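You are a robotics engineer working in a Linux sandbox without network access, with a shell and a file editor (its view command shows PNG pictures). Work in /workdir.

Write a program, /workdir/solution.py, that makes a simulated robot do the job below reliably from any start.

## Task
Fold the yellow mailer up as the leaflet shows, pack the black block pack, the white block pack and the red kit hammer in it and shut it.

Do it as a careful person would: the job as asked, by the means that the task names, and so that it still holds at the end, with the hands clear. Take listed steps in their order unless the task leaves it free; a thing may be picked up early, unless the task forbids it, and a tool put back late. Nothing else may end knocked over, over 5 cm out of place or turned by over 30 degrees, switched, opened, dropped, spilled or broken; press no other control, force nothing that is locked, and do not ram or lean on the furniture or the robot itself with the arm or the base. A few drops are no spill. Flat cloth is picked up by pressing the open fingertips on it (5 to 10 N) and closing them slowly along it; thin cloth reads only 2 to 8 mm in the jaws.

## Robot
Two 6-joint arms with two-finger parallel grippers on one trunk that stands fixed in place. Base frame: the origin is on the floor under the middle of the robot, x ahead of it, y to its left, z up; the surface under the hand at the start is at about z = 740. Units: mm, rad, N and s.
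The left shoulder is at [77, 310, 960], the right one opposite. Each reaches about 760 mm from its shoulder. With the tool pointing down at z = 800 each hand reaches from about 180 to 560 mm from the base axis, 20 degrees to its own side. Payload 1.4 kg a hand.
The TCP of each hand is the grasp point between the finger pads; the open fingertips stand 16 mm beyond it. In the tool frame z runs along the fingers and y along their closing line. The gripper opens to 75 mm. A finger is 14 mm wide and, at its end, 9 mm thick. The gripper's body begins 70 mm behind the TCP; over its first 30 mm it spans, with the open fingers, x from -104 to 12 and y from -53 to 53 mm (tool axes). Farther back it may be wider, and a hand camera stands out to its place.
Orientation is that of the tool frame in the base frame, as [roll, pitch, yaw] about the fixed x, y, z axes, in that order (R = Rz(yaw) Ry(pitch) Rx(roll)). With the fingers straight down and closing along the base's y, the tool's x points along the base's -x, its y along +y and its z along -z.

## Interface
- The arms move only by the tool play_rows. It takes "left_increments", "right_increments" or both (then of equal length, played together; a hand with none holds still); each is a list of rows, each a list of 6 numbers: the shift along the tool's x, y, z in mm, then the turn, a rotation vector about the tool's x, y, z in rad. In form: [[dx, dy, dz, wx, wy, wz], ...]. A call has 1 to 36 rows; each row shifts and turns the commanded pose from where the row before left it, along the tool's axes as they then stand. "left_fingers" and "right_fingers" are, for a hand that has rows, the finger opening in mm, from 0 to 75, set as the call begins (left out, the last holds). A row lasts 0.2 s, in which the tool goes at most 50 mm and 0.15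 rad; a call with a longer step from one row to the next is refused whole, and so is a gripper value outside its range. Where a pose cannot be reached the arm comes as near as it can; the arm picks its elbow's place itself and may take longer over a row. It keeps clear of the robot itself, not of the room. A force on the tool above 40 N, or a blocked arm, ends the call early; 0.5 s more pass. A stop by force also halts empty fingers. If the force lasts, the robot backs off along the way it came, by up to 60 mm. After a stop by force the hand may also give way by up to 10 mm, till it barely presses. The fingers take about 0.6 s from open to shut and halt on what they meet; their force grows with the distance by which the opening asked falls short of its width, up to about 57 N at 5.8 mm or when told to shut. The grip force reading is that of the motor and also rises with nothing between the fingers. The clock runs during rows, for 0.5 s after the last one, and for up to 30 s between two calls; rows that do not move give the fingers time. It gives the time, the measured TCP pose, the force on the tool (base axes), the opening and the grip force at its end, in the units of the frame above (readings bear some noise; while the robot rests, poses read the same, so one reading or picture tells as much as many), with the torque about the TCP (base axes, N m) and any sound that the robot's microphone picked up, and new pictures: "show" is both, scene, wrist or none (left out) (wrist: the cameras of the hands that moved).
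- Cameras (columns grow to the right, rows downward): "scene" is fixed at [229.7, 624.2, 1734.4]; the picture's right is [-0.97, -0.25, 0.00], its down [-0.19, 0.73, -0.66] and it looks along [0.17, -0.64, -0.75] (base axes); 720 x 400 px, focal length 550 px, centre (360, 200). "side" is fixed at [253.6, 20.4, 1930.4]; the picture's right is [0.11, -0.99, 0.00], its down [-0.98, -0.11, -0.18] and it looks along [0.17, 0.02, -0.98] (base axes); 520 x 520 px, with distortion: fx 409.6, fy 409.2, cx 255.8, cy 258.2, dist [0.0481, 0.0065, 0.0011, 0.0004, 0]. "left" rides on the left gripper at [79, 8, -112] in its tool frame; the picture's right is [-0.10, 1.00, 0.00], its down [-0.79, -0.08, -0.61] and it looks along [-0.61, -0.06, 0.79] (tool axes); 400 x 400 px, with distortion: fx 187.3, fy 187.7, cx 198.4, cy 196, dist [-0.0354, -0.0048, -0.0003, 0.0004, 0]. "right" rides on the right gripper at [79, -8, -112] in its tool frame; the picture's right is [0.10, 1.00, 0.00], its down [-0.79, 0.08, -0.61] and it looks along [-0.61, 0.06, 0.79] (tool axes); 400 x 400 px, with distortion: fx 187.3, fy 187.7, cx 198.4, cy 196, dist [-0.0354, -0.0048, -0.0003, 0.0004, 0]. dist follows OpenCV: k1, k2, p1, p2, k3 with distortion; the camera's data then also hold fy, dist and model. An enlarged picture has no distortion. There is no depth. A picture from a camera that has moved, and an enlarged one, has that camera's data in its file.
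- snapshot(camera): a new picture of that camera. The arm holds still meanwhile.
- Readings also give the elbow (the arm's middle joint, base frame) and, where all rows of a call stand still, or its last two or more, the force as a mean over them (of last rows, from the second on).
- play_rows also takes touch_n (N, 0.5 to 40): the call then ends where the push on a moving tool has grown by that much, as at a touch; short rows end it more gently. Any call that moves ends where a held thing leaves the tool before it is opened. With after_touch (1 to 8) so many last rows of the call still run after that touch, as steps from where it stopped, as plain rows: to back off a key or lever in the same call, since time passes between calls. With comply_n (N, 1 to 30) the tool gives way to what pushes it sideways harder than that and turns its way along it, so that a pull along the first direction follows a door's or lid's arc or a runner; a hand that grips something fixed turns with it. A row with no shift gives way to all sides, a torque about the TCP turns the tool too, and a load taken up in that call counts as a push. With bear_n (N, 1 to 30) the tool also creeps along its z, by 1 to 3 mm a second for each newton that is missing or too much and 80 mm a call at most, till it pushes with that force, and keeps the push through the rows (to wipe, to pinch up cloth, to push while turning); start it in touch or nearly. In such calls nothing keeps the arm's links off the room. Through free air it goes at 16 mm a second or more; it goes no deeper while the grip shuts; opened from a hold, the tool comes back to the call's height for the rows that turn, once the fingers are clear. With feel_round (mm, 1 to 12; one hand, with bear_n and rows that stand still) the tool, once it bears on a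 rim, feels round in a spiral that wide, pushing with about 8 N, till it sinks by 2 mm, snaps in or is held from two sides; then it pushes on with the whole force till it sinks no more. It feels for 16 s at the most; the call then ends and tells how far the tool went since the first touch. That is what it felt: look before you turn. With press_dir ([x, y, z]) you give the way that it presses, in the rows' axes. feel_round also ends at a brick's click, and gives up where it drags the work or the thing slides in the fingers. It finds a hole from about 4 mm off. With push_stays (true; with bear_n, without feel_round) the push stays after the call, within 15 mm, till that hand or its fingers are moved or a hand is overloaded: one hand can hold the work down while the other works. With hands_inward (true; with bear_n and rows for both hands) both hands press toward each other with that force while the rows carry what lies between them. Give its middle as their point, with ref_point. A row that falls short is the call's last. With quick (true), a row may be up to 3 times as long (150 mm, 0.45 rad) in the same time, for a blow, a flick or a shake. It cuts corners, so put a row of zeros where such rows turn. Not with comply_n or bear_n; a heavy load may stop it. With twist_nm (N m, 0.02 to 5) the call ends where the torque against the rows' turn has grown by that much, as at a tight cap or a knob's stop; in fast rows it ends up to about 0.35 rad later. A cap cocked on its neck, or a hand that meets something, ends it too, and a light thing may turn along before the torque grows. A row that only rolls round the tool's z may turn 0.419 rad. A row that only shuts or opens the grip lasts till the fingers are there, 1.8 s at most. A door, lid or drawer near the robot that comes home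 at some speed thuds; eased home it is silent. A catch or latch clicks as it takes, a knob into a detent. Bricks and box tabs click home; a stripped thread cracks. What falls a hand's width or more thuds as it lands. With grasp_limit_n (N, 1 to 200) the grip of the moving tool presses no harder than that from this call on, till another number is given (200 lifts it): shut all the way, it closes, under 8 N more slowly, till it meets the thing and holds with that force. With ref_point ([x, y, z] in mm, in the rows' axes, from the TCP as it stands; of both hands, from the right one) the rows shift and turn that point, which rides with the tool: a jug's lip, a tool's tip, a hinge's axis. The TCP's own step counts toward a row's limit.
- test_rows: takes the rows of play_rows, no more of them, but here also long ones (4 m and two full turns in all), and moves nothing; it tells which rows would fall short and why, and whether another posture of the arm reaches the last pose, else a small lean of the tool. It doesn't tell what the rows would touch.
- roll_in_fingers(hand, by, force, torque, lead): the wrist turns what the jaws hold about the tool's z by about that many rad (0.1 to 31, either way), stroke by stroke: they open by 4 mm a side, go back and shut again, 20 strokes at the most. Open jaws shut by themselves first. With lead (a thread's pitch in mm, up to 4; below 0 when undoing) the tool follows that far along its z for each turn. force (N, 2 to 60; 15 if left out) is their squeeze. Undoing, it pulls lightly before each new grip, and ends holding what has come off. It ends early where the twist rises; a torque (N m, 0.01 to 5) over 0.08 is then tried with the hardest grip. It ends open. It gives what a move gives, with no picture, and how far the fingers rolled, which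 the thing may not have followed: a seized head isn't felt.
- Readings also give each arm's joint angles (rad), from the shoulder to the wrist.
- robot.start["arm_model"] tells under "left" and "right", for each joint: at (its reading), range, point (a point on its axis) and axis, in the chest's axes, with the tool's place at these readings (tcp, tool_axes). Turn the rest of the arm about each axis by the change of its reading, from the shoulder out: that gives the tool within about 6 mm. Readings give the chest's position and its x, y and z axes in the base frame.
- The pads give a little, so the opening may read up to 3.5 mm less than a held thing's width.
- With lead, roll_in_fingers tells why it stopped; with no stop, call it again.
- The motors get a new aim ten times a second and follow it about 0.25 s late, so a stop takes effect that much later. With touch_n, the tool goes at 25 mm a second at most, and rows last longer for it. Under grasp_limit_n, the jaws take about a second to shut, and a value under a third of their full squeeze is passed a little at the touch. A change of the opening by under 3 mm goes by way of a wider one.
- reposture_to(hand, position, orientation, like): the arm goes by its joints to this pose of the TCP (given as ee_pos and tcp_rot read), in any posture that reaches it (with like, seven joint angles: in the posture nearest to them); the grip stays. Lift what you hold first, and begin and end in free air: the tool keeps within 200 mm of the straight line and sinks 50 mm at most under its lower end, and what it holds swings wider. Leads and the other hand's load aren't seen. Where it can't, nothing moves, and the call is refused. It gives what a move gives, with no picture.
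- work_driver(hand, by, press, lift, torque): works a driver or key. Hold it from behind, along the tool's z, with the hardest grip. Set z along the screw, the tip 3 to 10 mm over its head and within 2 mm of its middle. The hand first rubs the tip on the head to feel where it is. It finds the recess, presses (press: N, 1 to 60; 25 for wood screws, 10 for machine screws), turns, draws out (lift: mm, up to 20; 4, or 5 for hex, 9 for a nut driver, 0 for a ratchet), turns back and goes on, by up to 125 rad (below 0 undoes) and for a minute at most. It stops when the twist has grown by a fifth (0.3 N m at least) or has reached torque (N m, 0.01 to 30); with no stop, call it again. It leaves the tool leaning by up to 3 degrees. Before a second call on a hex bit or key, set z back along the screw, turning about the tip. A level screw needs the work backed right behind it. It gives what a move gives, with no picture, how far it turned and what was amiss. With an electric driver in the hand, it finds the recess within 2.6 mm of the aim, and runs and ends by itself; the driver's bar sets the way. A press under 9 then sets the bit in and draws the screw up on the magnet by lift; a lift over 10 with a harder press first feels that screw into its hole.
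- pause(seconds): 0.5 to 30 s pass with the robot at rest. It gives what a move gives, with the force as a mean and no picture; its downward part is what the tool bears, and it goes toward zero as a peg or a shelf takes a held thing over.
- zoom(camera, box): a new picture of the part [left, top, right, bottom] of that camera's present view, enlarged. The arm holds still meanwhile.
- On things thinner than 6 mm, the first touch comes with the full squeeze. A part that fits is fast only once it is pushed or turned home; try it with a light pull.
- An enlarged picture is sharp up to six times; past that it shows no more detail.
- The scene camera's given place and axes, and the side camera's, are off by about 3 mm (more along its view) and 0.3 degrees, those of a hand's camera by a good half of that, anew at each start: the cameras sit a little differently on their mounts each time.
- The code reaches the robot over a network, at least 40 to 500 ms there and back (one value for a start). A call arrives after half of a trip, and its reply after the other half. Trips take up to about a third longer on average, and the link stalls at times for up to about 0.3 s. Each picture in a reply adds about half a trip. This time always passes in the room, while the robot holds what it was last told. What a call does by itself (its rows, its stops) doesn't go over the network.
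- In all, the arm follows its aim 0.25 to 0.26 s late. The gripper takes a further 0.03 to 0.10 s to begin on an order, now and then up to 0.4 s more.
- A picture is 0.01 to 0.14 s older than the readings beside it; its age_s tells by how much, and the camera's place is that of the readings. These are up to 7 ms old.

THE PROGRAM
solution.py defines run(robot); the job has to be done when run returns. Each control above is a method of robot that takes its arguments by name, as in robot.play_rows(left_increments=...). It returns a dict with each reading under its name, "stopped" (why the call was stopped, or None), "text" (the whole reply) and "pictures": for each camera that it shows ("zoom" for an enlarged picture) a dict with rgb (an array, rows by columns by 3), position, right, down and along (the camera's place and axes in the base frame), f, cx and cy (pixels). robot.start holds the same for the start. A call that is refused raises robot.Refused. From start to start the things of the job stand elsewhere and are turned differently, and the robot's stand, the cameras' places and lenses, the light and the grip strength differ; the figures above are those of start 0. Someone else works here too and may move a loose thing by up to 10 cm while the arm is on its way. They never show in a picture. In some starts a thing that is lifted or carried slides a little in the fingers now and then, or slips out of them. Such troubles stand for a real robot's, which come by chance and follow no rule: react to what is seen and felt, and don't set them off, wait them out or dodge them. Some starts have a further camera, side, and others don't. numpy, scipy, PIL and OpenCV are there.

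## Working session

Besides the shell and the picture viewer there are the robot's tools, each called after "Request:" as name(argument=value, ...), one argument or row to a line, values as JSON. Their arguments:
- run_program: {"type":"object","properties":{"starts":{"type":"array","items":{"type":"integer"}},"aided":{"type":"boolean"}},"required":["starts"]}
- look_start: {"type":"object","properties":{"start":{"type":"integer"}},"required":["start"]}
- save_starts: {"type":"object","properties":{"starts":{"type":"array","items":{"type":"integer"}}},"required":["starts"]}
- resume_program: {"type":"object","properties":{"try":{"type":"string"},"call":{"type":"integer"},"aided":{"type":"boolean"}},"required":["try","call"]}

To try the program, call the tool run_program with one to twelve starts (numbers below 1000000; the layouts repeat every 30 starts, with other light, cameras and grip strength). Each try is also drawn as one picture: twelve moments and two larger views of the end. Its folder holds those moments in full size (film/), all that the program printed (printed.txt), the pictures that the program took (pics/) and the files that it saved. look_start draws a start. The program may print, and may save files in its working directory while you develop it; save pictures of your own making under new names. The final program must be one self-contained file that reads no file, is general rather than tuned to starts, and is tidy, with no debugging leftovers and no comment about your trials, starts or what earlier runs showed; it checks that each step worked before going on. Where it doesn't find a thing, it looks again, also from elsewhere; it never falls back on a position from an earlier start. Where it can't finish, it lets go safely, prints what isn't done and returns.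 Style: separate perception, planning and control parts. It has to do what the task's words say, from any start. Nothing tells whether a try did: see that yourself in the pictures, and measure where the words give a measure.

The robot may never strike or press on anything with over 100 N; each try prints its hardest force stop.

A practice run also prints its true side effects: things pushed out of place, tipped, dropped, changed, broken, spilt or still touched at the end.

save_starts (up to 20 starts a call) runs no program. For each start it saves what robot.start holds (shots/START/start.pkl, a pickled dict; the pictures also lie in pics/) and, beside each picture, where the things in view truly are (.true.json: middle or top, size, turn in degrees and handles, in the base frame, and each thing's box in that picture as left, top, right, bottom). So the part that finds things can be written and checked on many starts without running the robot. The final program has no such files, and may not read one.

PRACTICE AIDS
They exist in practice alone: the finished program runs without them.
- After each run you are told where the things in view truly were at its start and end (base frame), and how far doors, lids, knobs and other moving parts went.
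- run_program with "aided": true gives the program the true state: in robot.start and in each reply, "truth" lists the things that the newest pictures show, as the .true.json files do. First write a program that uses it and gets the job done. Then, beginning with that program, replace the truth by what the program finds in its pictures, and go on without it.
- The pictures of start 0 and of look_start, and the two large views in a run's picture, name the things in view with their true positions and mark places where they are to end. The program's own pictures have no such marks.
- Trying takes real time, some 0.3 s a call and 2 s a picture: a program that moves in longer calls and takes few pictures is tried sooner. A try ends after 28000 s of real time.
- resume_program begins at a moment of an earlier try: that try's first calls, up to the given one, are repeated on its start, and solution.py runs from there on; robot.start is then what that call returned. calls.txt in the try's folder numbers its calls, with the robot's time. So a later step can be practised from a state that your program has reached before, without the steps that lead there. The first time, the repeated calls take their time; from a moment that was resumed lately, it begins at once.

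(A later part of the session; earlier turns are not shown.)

```bash
cd /workdir; ls; ls dev; cat dev/lg.sh; wc -l dev/*.py
```

```text
dev
dev_091
pics
runs
shots
solution.py
start0
__pycache__
base0.py
calib1.pkl
calib1.py
calib2.py
calib3.py
cam.py
geo.py
lg.sh
mk.sh
mock.py
mocks.sh
mont.py
old
p0_geometry.py
p1_card.py
p2_sight.py
p3_things.py
p4_room.py
p5_moves.py
p6_arms.py
p7_bench.py
p8_job.py
p9_run.py
planx.py
show.sh
sub.py
x_dev.py
x_exp.py
#!/bin/bash
# lg.sh run_start from-stage to-stage
sed -n "/^== $2 /,/^== ${3:-99} /p" /workdir/runs/$1/log.txt | grep -v '^    [0-9]* \(over\|away\|let go\|open\|off\) [^=]*$' | sed -E 's/ +/ /g; s/\[ /[/g; s/ [0-9]deg//; s/ [0-9.]+s$//; s/; the commanded pose.*//' | cut -c1-${4:-150}
    26 dev/base0.py
    32 dev/calib1.py
    24 dev/calib2.py
    23 dev/calib3.py
    23 dev/cam.py
    74 dev/geo.py
    59 dev/mock.py
    13 dev/mont.py
   274 dev/p0_geometry.py
    94 dev/p1_card.py
   378 dev/p2_sight.py
   149 dev/p3_things.py
   283 dev/p4_room.py
   550 dev/p5_moves.py
   150 dev/p6_arms.py
   185 dev/p7_bench.py
   402 dev/p8_job.py
    12 dev/p9_run.py
    33 dev/planx.py
     4 dev/sub.py
   118 dev/x_dev.py
   152 dev/x_exp.py
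  3058 total
```

```bash
cd /workdir/dev; cat p5_moves.py
```

```text
# ---------------------------------------------------------------- planning: the moves that fold card

SETTING = 12
ON_CARD = (0.5, 6.5)
BACK_EAR = "left back ear"
LID_REACH = TUCK_REACH = 42


def pressing(force, point):
    return wrench((0, 0, -force), point)


def jaws(panel, reach, along, lean, side, camera):
    """Fingertips at `reach` from a crease and `along` it, lying in a plane that stands `lean` degrees off `panel`.

    The fingers point at the crease, slanted by `side` toward its +y; `camera` is the sign of the camera's y."""
    return panel @ frame(rot_y(-lean), (reach, along, 0)) @ frame(rot_z(-side) @ pointing((-1, 0, 0), (0, camera, 0)))


def span(angles, name, along, side, camera, lean, hold=0, press=14, play=4):
    """Lift a flap off the table: one fingertip pins the card behind the crease, the other takes the flap's edge."""
    crease = crease_frames(angles)[name]
    outward = crease[:3, 0]
    edge = PANELS[name].length + play
    opening = min(75, edge - 1)
    start = jaws(crease, edge - opening / 2, along, 88, side, camera)
    heel = apply(crease, (edge - opening - 9 + play / 2, along, 1.6))
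    middle = start[:3, 3]
    touch = ("table", *PANELS)

    def turned(degrees):
        return hinge(heel, crease[:3, 1], -degrees) @ start

    up = dict(angles, **{name: lean})
    swing = [Way(turned(a), pressing(press, heel), dict(angles, **{name: a})) for a in np.linspace(4, lean, 12)]
    free = shifted(turned(lean), 5 * (UP - outward))
    return [
        Step("over", [Way(shifted(start, z * UP), angles=angles) for z in (60, 11)], opening, touch=touch),
        Step("press", [Way(start), Way(start, pressing(press, middle))], opening, pace=3, touch=touch),
        Step("close", [Way(start, pressing(press, middle))], 0, 70, grip=15, touch=touch, rows=9),
        Step("span", swing, None, 70, touch=touch, hold=hold),
        Step("open", [Way(turned(lean), pressing(2, heel), up), Way(free)], 75, touch=touch),
        Step("away", [Way(shifted(turned(0.7 * lean), 60 * UP), angles=dict(angles, **{name: set_angle(lean)}))], 75,
             pace=20, touch=touch),
    ]


def seize(angles, name, to, depth, along, side, camera, grips=(200,), press=0, least=26):
    """Pinch a raised flap with jaws that stand at the angle `to`; as they shut, the flap rises to that angle."""
    crease = crease_frames(dict(angles, **{name: 0}))[name]
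    length = PANELS[name].length
    rest = angles[name]
    touch = ("table", name, PANELS[name].parent)

    def width(angle):
        return depth * np.tan(np.radians(to - angle)) + CARD

    def pose(angle, offset):
        edge = crease @ frame(origin=(length * cos(angle), 0, length * sin(angle)))
        return jaws(edge @ frame(rot_y(-to), rot_y(-to) @ (0, 0, offset - CARD / 2)), -depth, along, 0, side, camera)

    opening = min(75, max(least, width(rest) + 14))
    start = pose(rest, width(rest) / 2)
    load = pressing(press, apply(crease, (0, along, 0)))
    steps = [Step("over", [Way(backed(start, depth + d), angles=angles) for d in (20, 4)], opening, touch=touch),
             Step("down", [Way(start)], opening, pace=5, touch=touch),
             Step("close", [Way(start, load)], 0, width(rest), grip=12, touch=touch, rows=5)]
    marks = np.linspace(rest, to, len(grips) + 1)
    for grip, low, high in zip(grips, marks, marks[1:]):
        ways = [Way(pose(a, width(a) / 2), load, dict(angles, **{name: a})) for a in np.linspace(low, high, 6)]
        steps.append(Step("squeeze", ways, 0, width(high), grip=grip, touch=touch))
    steps[-1].holds = (0.5, 12)
    return steps


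def swing(name, course, reach, along, side, camera, loads, touch=()):
    """Carry a pinched panel through a course of crease angles."""
    ways = [Way(jaws(crease_frames(angles)[name], reach, along, 0, side, camera), load, angles)
            for angles, load in zip(course, loads)]
    return Step("swing", ways, None, 3, touch=(name, *touch), holds=(0.5, 12))


def let_go(way, opening, distance=55, touch=()):
    return [Step("let go", [Way(way.pose, angles=way.angles)], opening, touch=touch, rows=2),
            Step("away", [Way(backed(way.pose, distance))], opening, pace=15, touch=touch)]


def course(angles, names, marks, stride=6):
    """Crease angles from mark to mark, in small strides."""
    marks = np.array(marks, float).reshape(len(marks), -1)
    rows = [marks[0]]
    for a, b in zip(marks, marks[1:]):
        rows += list(np.linspace(a, b, int(np.ceil(abs(b - a).max() / stride)) + 1)[1:])
    return [dict(angles, **dict(zip(names, row))) for row in rows]


def holding(angles, kept, names):
    """The moments that hold these creases at their angles."""
    frames = crease_frames(angles)
    return wrench(moment=sum(-frames[n][:3, 1] * crease_moment(n, angles[n], kept.get(n, 0)) for n in names))


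def swing_back_wall(marks, angles, side, kept=0, stride=6):
    """Carry the back wall by its pinched left ear past marks of the wall's and the ear's angles."""
    def load(state):
        press = np.interp(crease_moment("back", state["back"], kept), (0, 270, 400, 440), (1, 2, 6, 9))
        return holding(state, {"back": kept}, ("back",)) + wrench((-0.2 * press, 0, -press), (66.5, 106, 0))

    states = course(angles, ("back", BACK_EAR), marks, stride)
    return swing(BACK_EAR, states, 45, -52, side, 1, [load(state) for state in states])


def seize_back_wall(angles, side):
    """The steps that pinch the back wall's left ear, and the wall's and the ear's angles then."""
    to = max(angles[BACK_EAR] + 3, np.interp(angles["back"], (0, 30), (52, 35)))
    return seize(angles, BACK_EAR, to, PANELS[BACK_EAR].length - 45, -52, side, 1), (angles["back"], to)


def lift_back_wall(angles, side):
    """Bend the back wall up part of the way, which makes the blank shorter, but so far that the lid cannot tip it over."""
    steps, start = seize_back_wall(angles, side)
    if angles["back"] > 31:
        return steps
    return steps + [swing_back_wall([start, (35, 35), (90, 24)], angles, side),
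                    swing_back_wall([(90, 24), (44, 38)], angles, side, kept=43)]


def raise_back_wall(angles, side):
    """Swing the back wall far over by its left ear, so that it springs back to nearly upright."""
    steps, start = seize_back_wall(angles, side)
    marks = [(30, 35), (60, 15), (90, 0), (115, -15), (135, -32), (148, -45)]
    further = swing_back_wall([(148, -45), (154, -45)], angles, side, stride=2)
    for way in further.ways:
        way.load = pressing(3, (66.5, 106, 0))
    return steps + [swing_back_wall([start] + [mark for mark in marks if mark[0] > start[0] + 12], angles, side), further,
                    Step("ease", further.ways[::-1], None, 3, pace=6, touch=further.touch),
                    swing_back_wall([(142, -40), (120, -22), (92, -8)], angles, side, kept=86, stride=10)]


def lean_on_wall(angles, rotation, along=-45, force=18, reach=56):
    """Press on the back wall while the other hand holds it folded over, and let go of it again."""
    def way(back, push):
        state = dict(angles, back=back, lid=min(0, 1.8 * (150 - back)))
        panel = crease_frames(state)["back"]
        load = wrench(push * np.array([-sin(11), 0, -cos(11)]), apply(panel, (reach, along, 0)))
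        return Way(fingertip_on(panel, reach, along, rotation), load, state)

    start, touch = way(138, 0).pose, ("back", "lid")
    lean = [way(back, push) for back, push in zip(np.linspace(142, 158, 5), np.linspace(8, force, 5))]
    return [Step("over", [Way(backed(start, d), angles=dict(angles, back=140)) for d in (60, 12)], 0, touch=touch),
            Step("touch", [way(140, 5), lean[0]], 0, pace=4, touch=touch),
            Step("lean", lean[1:], 0, pace=4, touch=touch, hold=SETTING),
            Step("off", [way(150, 8), way(142, 2), Way(start), Way(backed(start, 70))], 0, pace=6, touch=touch)]


def raise_front_wall(angles, along, side, camera, to=88, depth=24):
    """Swing the front wall far over, so that it springs back to nearly upright."""
    over = course(angles, ("front",), [to, 152])
    back = course(angles, ("front",), [152, 88], 10)[1:]
    reach = PANELS["front"].length - depth

    def load(state, kept):
        press = np.interp(crease_moment("front", state["front"], kept), (0, 270, 440), (1, 4, 9))
        return holding(state, {"front": kept}, ("front",)) + pressing(press, (-66.5, -along, 0))

    grips = (20, 32, 200) if to - angles["front"] > 50 else (200,)
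    there, home = (swing("front", part, reach, along, side, camera, [load(state, kept) for state in part])
                   for part, kept in ((over, 0), (back, 86)))
    there.hold = SETTING
    return seize(angles, "front", to, depth, along, side, camera, grips) + [there, home]


def stand_up(angles, name, along, side, camera, press, depth=17):
    """Pinch a flap that stands a little off the table and fold it past upright; it ends held at its ease."""
    states = course(angles, (name,), [68, 102]) + course(angles, (name,), [102, 60], 14)[1:]
    foot = apply(crease_frames(angles)[name], (0, along, 0))
    loads = [holding(state, {name: 0 if i < 7 else 50}, (name,)) + pressing(press, foot) for i, state in enumerate(states)]
    return seize(angles, name, 68, depth, along, side, camera, (24, 200), press=press) + [
        swing(name, states, PANELS[name].length - depth, along, side, camera, loads)]


def pinch(angles, name, reach, along, side, camera, opening=36):
    """Take hold of a panel that stands free."""
    pose = jaws(crease_frames(angles)[name], reach, along, 0, side, camera)
    return [Step("over", [Way(backed(pose, 70), angles=angles), Way(backed(pose, 35))], opening),
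            Step("down", [Way(pose)], opening, pace=7, touch=(name,)),
            Step("close", [Way(pose)], 0, 3, grip=200, touch=(name,), rows=6, holds=ON_CARD)]


def hold_front_wall(angles, hand, to, side=32):
    """Pinch the front wall near one end and set it upright, so that the hand can hold and carry the box."""
    states, s = course(angles, ("front",), [angles["front"], to + 0.01]), SIGN[hand]
    grip = (47, -58 * s, side * s, -s)
    return pinch(angles, "front", *grip) + [swing("front", states, *grip, [NO_LOAD] * len(states))]


def drag(shift, rotation, force=9):
    """Slide the flat blank over the table under the shut fingertips."""
    start, touch = frame(rotation, (0, 0, 3)), ("table", *PANELS)
    end = shifted(start, shift + min(0.3 * np.linalg.norm(shift), 18) * unit(shift))

    def way(pose, press, pull=0):
        return Way(pose, wrench(pull * unit(shift) - press * UP, pose[:3, 3]))

    return [Step("over", [Way(shifted(start, z * UP)) for z in (60, 10)], 0, touch=touch),
            Step("press", [Way(start), way(start, force)], 0, pace=3, touch=touch),
            Step("drag", [way(pose, force, 0.4 * force) for pose in (start, end)], 0, pace=8, touch=touch),
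            Step("off", [way(end, force / 2), Way(end), Way(shifted(end, 50 * UP))], 0, touch=touch)]


def fingertip_on(panel, reach, along, rotation, middle=0, half=8):
    """The pose in which a fingertip, turned so, touches a panel's underside at this point.

    The tip lies within `half` of `middle` on the closing line: by default it is that of the shut fingers."""
    normal = panel[:3, 2]
    support = abs(normal @ rotation) @ (7, half, 0)
    return frame(rotation, apply(panel, (reach, along, -CARD / 2)) - support * normal - middle * rotation[:, 1])


def leaning(toward, tilt, roll):
    """A hand that leans by `tilt` toward a heading; with no roll its camera is on the upper side."""
    return rot_z(toward) @ rot_y(tilt) @ DOWN @ rot_z(roll)


def push_way(state, name, reach, along, rotation, moments=None, middle=0, half=8):
    """A fingertip on a panel's underside that puts these moments on creases, as far as its friction lets it."""
    frames = crease_frames(state)
    panel = frames[name]
    pose = fingertip_on(panel, reach, along, rotation, middle, half)
    if not moments:
        return Way(pose, angles=state)
    point = apply(panel, (reach, along, 0))
    normal, slide = moments[name] / reach * panel[:3, 2], np.zeros(3)
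    for other, moment in moments.items():
        if other != name:
            lever = np.cross(point - frames[other][:3, 3], frames[other][:3, 1])
            flat = lever - lever @ panel[:3, 2] * panel[:3, 2]
            slide += flat * (moment - lever @ normal) / (flat @ flat + 100)
    slide *= min(1, 0.65 * np.linalg.norm(normal) / (np.linalg.norm(slide) + 1e-9))
    return Way(pose, wrench(normal + slide, point), state)


def between(first, last, share):
    return leaning(*(first + np.subtract(last, first) * np.clip(share, 0, 1)))


def push_round(angles, name, first, last, most, reach=48, along=24):
    """Push an ear round with the shut fingers, and ease off as it springs back."""
    kept, rest = set_angle(most, held=True), angles[name]
    along = np.copysign(along, PANELS[name].corners[:, 1].mean())

    def way(angle, kept=None):
        moments = None if kept is None else {name: crease_moment(name, angle, kept)}
        if moments:
            moments[PANELS[name].parent] = 25
        return push_way(dict(angles, **{name: angle}), name, reach, along, between(first, last, angle / most), moments)

    start, end = shifted(way(rest).pose, -23 * crease_frames(angles)[name][:3, 2]), way(kept - 17).pose
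    there = Step("push", [way(a, rest) for a in np.linspace(rest, most, 18)], 0, touch=(name,), hold=SETTING)
    beside = shifted(start, 26 * crease_frames(angles)[name][:3, 0])
    return [Step("over", [Way(backed(beside, 60), angles=angles), Way(backed(beside, 30)), Way(beside), Way(start)], 0), there,
            Step("back", [way(a, kept) for a in np.linspace(most, kept, 6)], 0, touch=(name,)),
            Step("away", [Way(end), Way(backed(end, 70))], 0, pace=15, touch=(name,))]


def crease_tuck(angles, along, side, camera, most=122, lid=-32, depth=38):
    """Pinch the tuck and bend it over, leaning the lid back meanwhile; then bend the lid upright again."""
    reach, to, kept = PANELS["tuck"].length - depth, max(28, angles["tuck"] + 6), set_angle(most, held=True)
    over = course(angles, ("tuck", "lid"), [(to, angles["lid"]), (most, lid)])
    back = course(angles, ("tuck", "lid"), [(most, lid), (kept + 10, -10), (kept, 14), (kept, 2)], 10)[1:]

    def load(state, rest):
        frames = crease_frames(state)
        moments = {name: crease_moment(name, state[name], rest.get(name, 0)) for name in ("lid", "tuck")}
        push = (moments["lid"] - moments["tuck"]) / PANELS["lid"].length
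        return holding(state, rest, ("tuck",)) + wrench(push * frames["lid"][:3, 2], frames["tuck"][:3, 3])

    there, home = (swing("tuck", part, reach, along, side, camera, [load(state, rest) for state in part], ("lid",))
                   for part, rest in ((over, {}), (back, {"tuck": kept, "lid": -6})))
    there.hold = SETTING
    return (seize(angles, "tuck", to, depth, along, side, camera, least=60) + [there, home]
< truncated lines 284-309 >
...(0, s * 45, 0))
    return [Step("over", [Way(backed(beside, 40), angles=angles), Way(backed(beside, 20)), Way(beside), Way(start)], opening),
            Step("push", there, opening, touch=touch),
            Step("squeeze", [Way(shut, angles=dict(angles, **{name: 175}))], 0, 6, grip=200, pace=6, touch=touch, rows=7),
            Step("open", [Way(end, angles=there[-1].angles)], opening, pace=6, touch=touch),
            Step("away", [Way(free, angles=dict(angles, **{name: 95})), Way(backed(free, 30))], opening, touch=touch)]


def tipping(side, degrees=11):
    """The turn that lifts one side's flap off the table."""
    return hinge((0, -SIDES[side] * 108, 0), (SIDES[side], 0, 0), degrees)


def roll_wall(angles, side, flat_tilt, tilt, along, low=50):
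    """Push a side flap up and over the ears from below, then straddle it and squeeze its tabs into their slots."""
    s = SIDES[side]
    names = [f"{side} {part}" for part in ("outer", "top", "inner")]
    touch = (*names, f"{side} front ear", f"{side} back ear")

    def way(outer, top, inner, lean, opening, pushing=1.0):
        state = dict(angles, **dict(zip(names, (outer, top, inner))))
        frames = crease_frames(state)
        panel = frames[names[2]]
        rotation = rot_x(-s * lean) @ rot_y(-np.interp(outer, (15, 70), (flat_tilt, tilt))) @ DOWN
        reach = np.interp(outer + top + inner, (30, 70, 200, 270), (55, 52, 52, 45))
        point = apply(panel, (reach, -s * along, 0))
        arms = [np.cross(point - frames[n][:3, 3], (s, 0, 0))[1:] for n in names[::2]]
        moments = -np.interp(outer, (0, 80, 90), (50, 170, 290)), -np.interp(top, (0, 14), (0, 140))
        force = np.r_[0, np.linalg.lstsq(np.array(arms), moments, rcond=0.2)[0]]
        pose = fingertip_on(panel, reach, -s * along, rotation, -s * (opening / 2 + 4), 4)
        return Way(pose, wrench(pushing * force, point), state)

    def stretch(name, first, last, count, **options):
        return Step(name, [way(*row) for row in np.linspace(first, last, count + 1)[1:]], last[4], touch=touch, slack=20, **options)

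    marks = [(20, 5, 4, low, 0, 1), (54, 7, 7, 23, 0, 1), (71, 7, 7, 23, 75, 1), (90, 12, 12, 23, 75, 1),
             (90, 45, 14, 23, 75, 1), (90, 78, 14, 23, 75, 1), (90, 86, 44, 10, 75, 1),
             (90, 88, 60, 4, 50, 0.6), (90, 90, 74, 0, 27, 0.3), (90, 90, 90, 0, 8, 0)]
    under = way(*marks[0]).pose
    under = shifted(under, (0, 0, 36 - under[2, 3]))
    squeeze = stretch("squeeze", marks[-2], marks[-1], 3, grip=200, rows=9)
    squeeze.fingers = 0
    return [Step("over", [Way(shifted(under, (0, s * 48, z)), angles=angles) for z in (40, 0)], 0),
            Step("under", [Way(under)], 0, touch=touch),
            *(stretch("roll", a, b, 1 + (a[4] == b[4]) * int(sum(b[:3]) - sum(a[:3])) // 7) for a, b in zip(marks, marks[1:-1])),
            squeeze, *seat_tabs(squeeze.ways[-1].pose, touch)]


def roll_again(angles, side, tilt, along):
    """Raise the wall of a flap that is curled already with the outer finger, and bring the rest down with the inner one."""
    s = SIDES[side]
    names = [f"{side} {part}" for part in ("outer", "top", "inner")]
    rest, curl = angles[names[0]], np.array([angles[name] for name in names[1:]])

    def way(outer, share, reach, lean, opening, push, press):
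        state = dict(angles, **dict(zip(names, (outer, *(curl + share * ((90, 75) - curl))))))
        wall = crease_frames(state)[names[0]]
        rotation = rot_x(-s * (lean + 90 - outer)) @ rot_y(-tilt) @ DOWN
        pose = fingertip_on(wall, reach, -s * along, rotation, s * (opening / 2 + 4), 4)
        return Way(pose, wrench(push * wall[:3, 2] - press * UP, pose[:3, 3]), state)

    marks = [(rest - 9, 0, 58, 26, 62, 0, 0), (rest, 0, 58, 26, 62, 1, 0), (90, 0, 56, 26, 62, 4, 0),
             (90, 0.45, 34, 15, 58, 4, 3), (90, 0.8, 24, 4, 46, 3, 3), (90, 1, 26, 0, 27, 1.5, 1)]
    latch = latch_wall(angles, side, tilt, along)[2:]
    start = way(*marks[0]).pose
    return [Step("over", [Way(backed(start, d), angles=angles) for d in (60, 25, 0)], 62, touch=latch[0].touch),
            *(Step("roll", [way(*row) for row in np.linspace(a, b, 6)[1:]], b[4], pace=7, touch=latch[0].touch, slack=20)
              for a, b in zip(marks, marks[1:])), *latch]


def seat_tabs(pose, touch):
    """Hold a double wall lightly and let the fingers slide down it, so that they take its tabs into their slots."""
    high, low, load = shifted(pose, 5 * UP), shifted(pose, -8 * UP), wrench((3, 0, -21), pose[:3, 3])
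    return [Step("again", [Way(pose), Way(high)], 13, touch=touch, rows=3),
            Step("grip", [Way(high)], 0, 8, grip=12, touch=touch, rows=6, holds=(6, 14)),
            Step("seat", [Way(high, load / 2), Way(low, load)], None, 8, pace=4, touch=touch),
            Step("ease", [Way(low)], None, 8, touch=touch),
            Step("let go", [Way(pose)], 36, touch=touch, rows=2),
            Step("away", [Way(backed(pose, d)) for d in (40, 80)], 36, pace=15, touch=touch)]


def latch_wall(angles, side, tilt, along):
    """Straddle a rolled wall whose tabs have not gone home, squeeze it and seat them."""
    pose = frame(rot_y(-tilt) @ DOWN, (along, SIDES[side] * 105, 27))
    touch = [f"{side} {part}" for part in ("outer", "top", "inner", "front ear", "back ear")]
    return [Step("over", [Way(backed(pose, d), angles=angles) for d in (85, 60)], 50, touch=touch),
            Step("down", [Way(pose)], 50, pace=7, touch=touch, slack=20),
            Step("squeeze", [Way(pose)], 0, 8, grip=200, touch=touch, rows=7), *seat_tabs(pose, touch)]


def press_on(angles, point, rotation, opening, force, touch=("table", *PANELS)):
    """Set the fingertips down on a point and press."""
    pose = frame(rotation, np.add(point, (0, 0, abs(rotation[2]) @ (7, opening / 2 + 8, 0))))
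    return [Step("over", [Way(shifted(pose, z * UP), angles=angles) for z in (60, 12)], opening, touch=touch),
            Step("press", [Way(pose), Way(pose, pressing(force, point))], opening, pace=3, touch=touch)]


def closing_forces(state, rest):
    """The forces on the tuck and on the lid that bend both from their rest to these angles and leave the box where it is."""
    frames = crease_frames(state)
    push = (crease_moment("tuck", state["tuck"], rest["tuck"]) + 40) / TUCK_REACH
    spring = min(125 + 2.6 * state["lid"], 110 + 5.4 * (state["lid"] - rest["lid"]))
    missing = spring - push * (TUCK_REACH + PANELS["lid"].length * cos(state["tuck"]))
    on_tuck, on_lid = push * frames["tuck"][:3, 2], max(3, missing / LID_REACH) * frames["lid"][:3, 2]
    drag = np.clip((on_tuck + on_lid)[0], 0, 0.3 * np.linalg.norm(on_lid))
    return on_tuck, on_lid + drag * frames["lid"][:3, 0]


def tuck_course(angles, most=116):
    """The lid's and the tuck's angles while the lid is lowered, while the tuck is folded under, and while it goes in."""
    names, lid, tuck = ("lid", "tuck"), angles["lid"], angles["tuck"]
    low = max(42, lid + 3)
    ready, under = (low, min(tuck + 17, 100)), (max(50, low), most)
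    return (course(angles, names, [(lid, tuck), (0.8 * lid + 0.2 * low, tuck + 10), ready], 5),
            course(angles, names, [ready, under], 4), course(angles, names, [under, (68, most)], 3)[1:])


def push_tuck(angles, first, last, along):
    """Bring the lid down by its tuck, fold the tuck under with the shut fingers and lead it in behind the front wall."""
    def way(state, force=(0, 0, 0)):
        rotation = between(first, last, (state["tuck"] + state["lid"] - 50) / 120)
        pose = fingertip_on(crease_frames(state)["tuck"], TUCK_REACH, along, rotation)
        return Way(pose, wrench(force, pose[:3, 3]), state)

    def lowering(state):
        force = np.interp(state["lid"] - angles["lid"], (0, 10, 20, 32), (0, 1.6, 2.3, 3.2))
        return -force * rot_y(min(0, 118 - state["lid"] - state["tuck"])) @ UP

    lower, fold, enter = tuck_course(angles)
    start, end = way(dict(angles, tuck=angles["tuck"] - 20)).pose, way(dict(enter[-1], tuck=100)).pose
    return [Step("over", [Way(shifted(start, 35 * UP), angles=angles), Way(start)], 0),
            Step("lower", [way(state, lowering(state)) for state in lower], 0, touch=("tuck",)),
            Step("fold", [way(state, closing_forces(state, angles)[0]) for state in fold], 0, touch=("tuck",)),
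            Step("enter", [way(state, closing_forces(state, angles)[0]) for state in enter], 0, touch=("tuck", "front")),
            Step("away", [Way(backed(shifted(end, (-x, 0, 4)), d), angles=dict(enter[-1], tuck=103))
                          for x, d in ((0, 0), (10, 15), (10, 60))], 0, touch=("tuck",))]


def steady_lid(angles, rotation, along):
    """Hold the box by its lid, and lower the lid, while the other hand works on the tuck."""
    def way(state, force=None):
        pose = fingertip_on(crease_frames(state)["lid"], LID_REACH, along, rotation)
        return Way(pose, wrench(closing_forces(state, angles)[1] if force is None else force, pose[:3, 3]), state)

    _, fold, enter = tuck_course(angles)
    start = way(fold[0], (0, 0, 0))
    normal = crease_frames(fold[0])["lid"][:3, 2]
    return [Step("over", [Way(shifted(start.pose, -d * normal), angles=fold[0]) for d in (50, 10)], 0, touch=("lid",)),
            Step("press", [start, way(fold[0], (-0.7, 0, -2.5))], 0, pace=3, touch=("lid",)),
            Step("fold", [way(state) for state in fold], 0, touch=("lid",)),
            Step("enter", [way(state) for state in enter], 0, touch=("lid",)),
            Step("stay", [way(enter[-1], (-1.5, 0, -9))] * 3, 0, touch=("lid",)),
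            Step("sink", [way(dict(angles, lid=84, tuck=95), (-1, 0, -10.5))], 0, pace=4, touch=("lid",))]


def press_lid(angles, rotation, along, reach=112, force=8):
    """Press the lid shut and keep it down until its crease has set."""
    def way(lid, push):
        state = dict(angles, lid=lid, tuck=np.interp(lid, (62, 90), (106, 90)))
        panel = crease_frames(state)["lid"]
        return Way(fingertip_on(panel, reach, along, rotation), pressing(push, apply(panel, (reach, along, 0))), state)

    start, end = way(angles["lid"] - 8, 0).pose, way(90, 0).pose
    down = Step("shut", [way(lid, 4) for lid in np.linspace(angles["lid"], 90, 8)] + [way(90, force)], 0, pace=6, touch=("lid", "tuck"))
    down.hold = SETTING
    return [Step("over", [Way(shifted(start, 40 * UP), angles=angles), Way(start)], 0), down,
            Step("away", [Way(end), Way(shifted(end, 70 * UP))], 0, pace=6, touch=("lid", "tuck"))]


def right_back_wall(angles, side, rotation, reach=34, along=60):
    """Nudge the back wall upright by a wing of the lid, so that its ears no longer prop up the side wall's rim."""
    name = f"{side} wing"

    def way(back, bend):
        state = dict(angles, back=back, lid=angles.get("lid", 0) + bend, **{name: angles.get(name, 0) + bend})
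        return push_way(state, name, reach, -SIDES[side] * along, rotation, {name: 3 * max(bend, 0)})

    sagged = min(angles["back"], 82)
    start = shifted(way(sagged, 0).pose, -19 * crease_frames(dict(angles, back=sagged))[name][:3, 2])
    beside = shifted(start, (0, SIDES[side] * 40, 0))
    return [Step("over", [Way(backed(beside, 30), angles=dict(angles, back=sagged)), Way(beside), Way(start)], 0),
            Step("nudge", [way(sagged, 0), way(88, 4), way(88, 14), way(88, 0)], 0, pace=6, touch=(name,)),
            Step("away", [Way(way(78, -4).pose), Way(beside), Way(backed(beside, 30))], 0, pace=15, touch=(name,))]


def press_rim(angles, side, tilt, along, force=20):
    """Press a double wall down by its rim, so that its tabs click home."""
    point = (along, SIDES[side] * 101, 75)
    touch = [f"{side} {part}" for part in ("outer", "top", "inner", "front ear", "back ear")]
    steps = press_on(angles, point, rot_y(-tilt) @ DOWN, 0, force, touch)
    steps[0].ways[0].pose = backed(steps[0].ways[1].pose, 25)
    on = steps[1].ways[0].pose
    return steps + [Step("off", [Way(on), Way(backed(on, 35))], 0, pace=6, touch=touch)]


# ---------------------------------------------------------------- planning: the moves that pack

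def grip_on(item, pitch, flip, lean=0):
    """The fingertips' pose in an item's frame when they hold it low down, leaning by `pitch` along it."""
    rotation = rot_x(lean) @ rot_z(180 * flip) @ rot_y(-pitch) @ DOWN
    lowest = abs(rotation[2]) @ (7, item.width / 2 + 8, 0)
    return frame(rotation, (item.grip_at + 6 * rotation[0, 2], 0, lowest + 1))


def item_balls(item, pose):
    """Spheres along an item's outline."""
    return moved_balls(pose, np.c_[item.outline + (0, 0, 11), np.full(len(item.outline), 2)])


def pick_up(item, pose, pitch, flip, lean):
    """Lift an item; the fingertips are set down lightly on what it lies on."""
    grip, opening = pose @ grip_on(item, pitch, flip, lean), min(75, item.width + 24)
    touch, holds = ("table", "floor", "clutter"), (item.width - 6, item.width + 5)
    low = Way(grip, pressing(2, grip[:3, 3]))
    return [Step("over", [Way(shifted(grip, 60 * UP))], opening, touch=touch),
            Step("down", [Way(shifted(grip, 25 * UP)), Way(grip), low], opening, pace=6, touch=touch, slack=13),
            Step("close", [low], 0, item.width, grip=35, touch=touch, rows=7, holds=holds),
            Step("lift", [Way(shifted(grip, z * UP)) for z in (0, 15, 60)], None, item.width, touch=touch, holds=holds)]


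def put_down(item, grip):
    """Lower an item into the box until the fingertips are at `grip`, and let it go."""
    opening, touch, holds = max(26, item.width + 8), ("table", "floor"), (item.width - 6, item.width + 5)
    high = shifted(grip, (102 - grip[2, 3]) * UP)
    return [Step("over", [Way(high)], None, item.width, touch=touch, holds=holds),
            Step("down", [Way(blend(grip, high, share)) for share in (0.7, 0.4, 0.15)] + [Way(grip, pressing(1, grip[:3, 3]))],
                 None, item.width, pace=7, touch=touch, slack=25),
            Step("open", [Way(grip)], opening, touch=touch, rows=3),
            Step("away", [Way(blend(grip, high, share)) for share in (0.3, 1)], opening, touch=touch)]


def pull_nearer(item, pose, way_round, tilt, roll, distance):
    """Hook two fingers behind an item that lies too far off, and pull it across its length."""
    toward = np.array([0, way_round, 0])
    behind = item.width / 2 + 15 + 14 * np.tan(np.radians(tilt))
    start = pose @ frame(leaning(90 * way_round, tilt, roll), (item.grip_at, -way_round * behind, 4 + 7 * sin(tilt)))
    end, touch = shifted(start, (distance + 8) * pose[:3, :3] @ toward), ("table", "clutter")
    clear = shifted(end, -10 * pose[:3, :3] @ toward)
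    return [Step("over", [Way(shifted(start, 50 * UP))], 40, touch=touch),
            Step("down", [Way(start)], 40, pace=6, touch=touch),
            Step("pull", [Way(blend(start, end, share)) for share in (0.3, 0.6, 1)], 40, pace=6, touch=touch),
            Step("away", [Way(clear), Way(shifted(clear, 50 * UP))], 40, touch=touch)]
```

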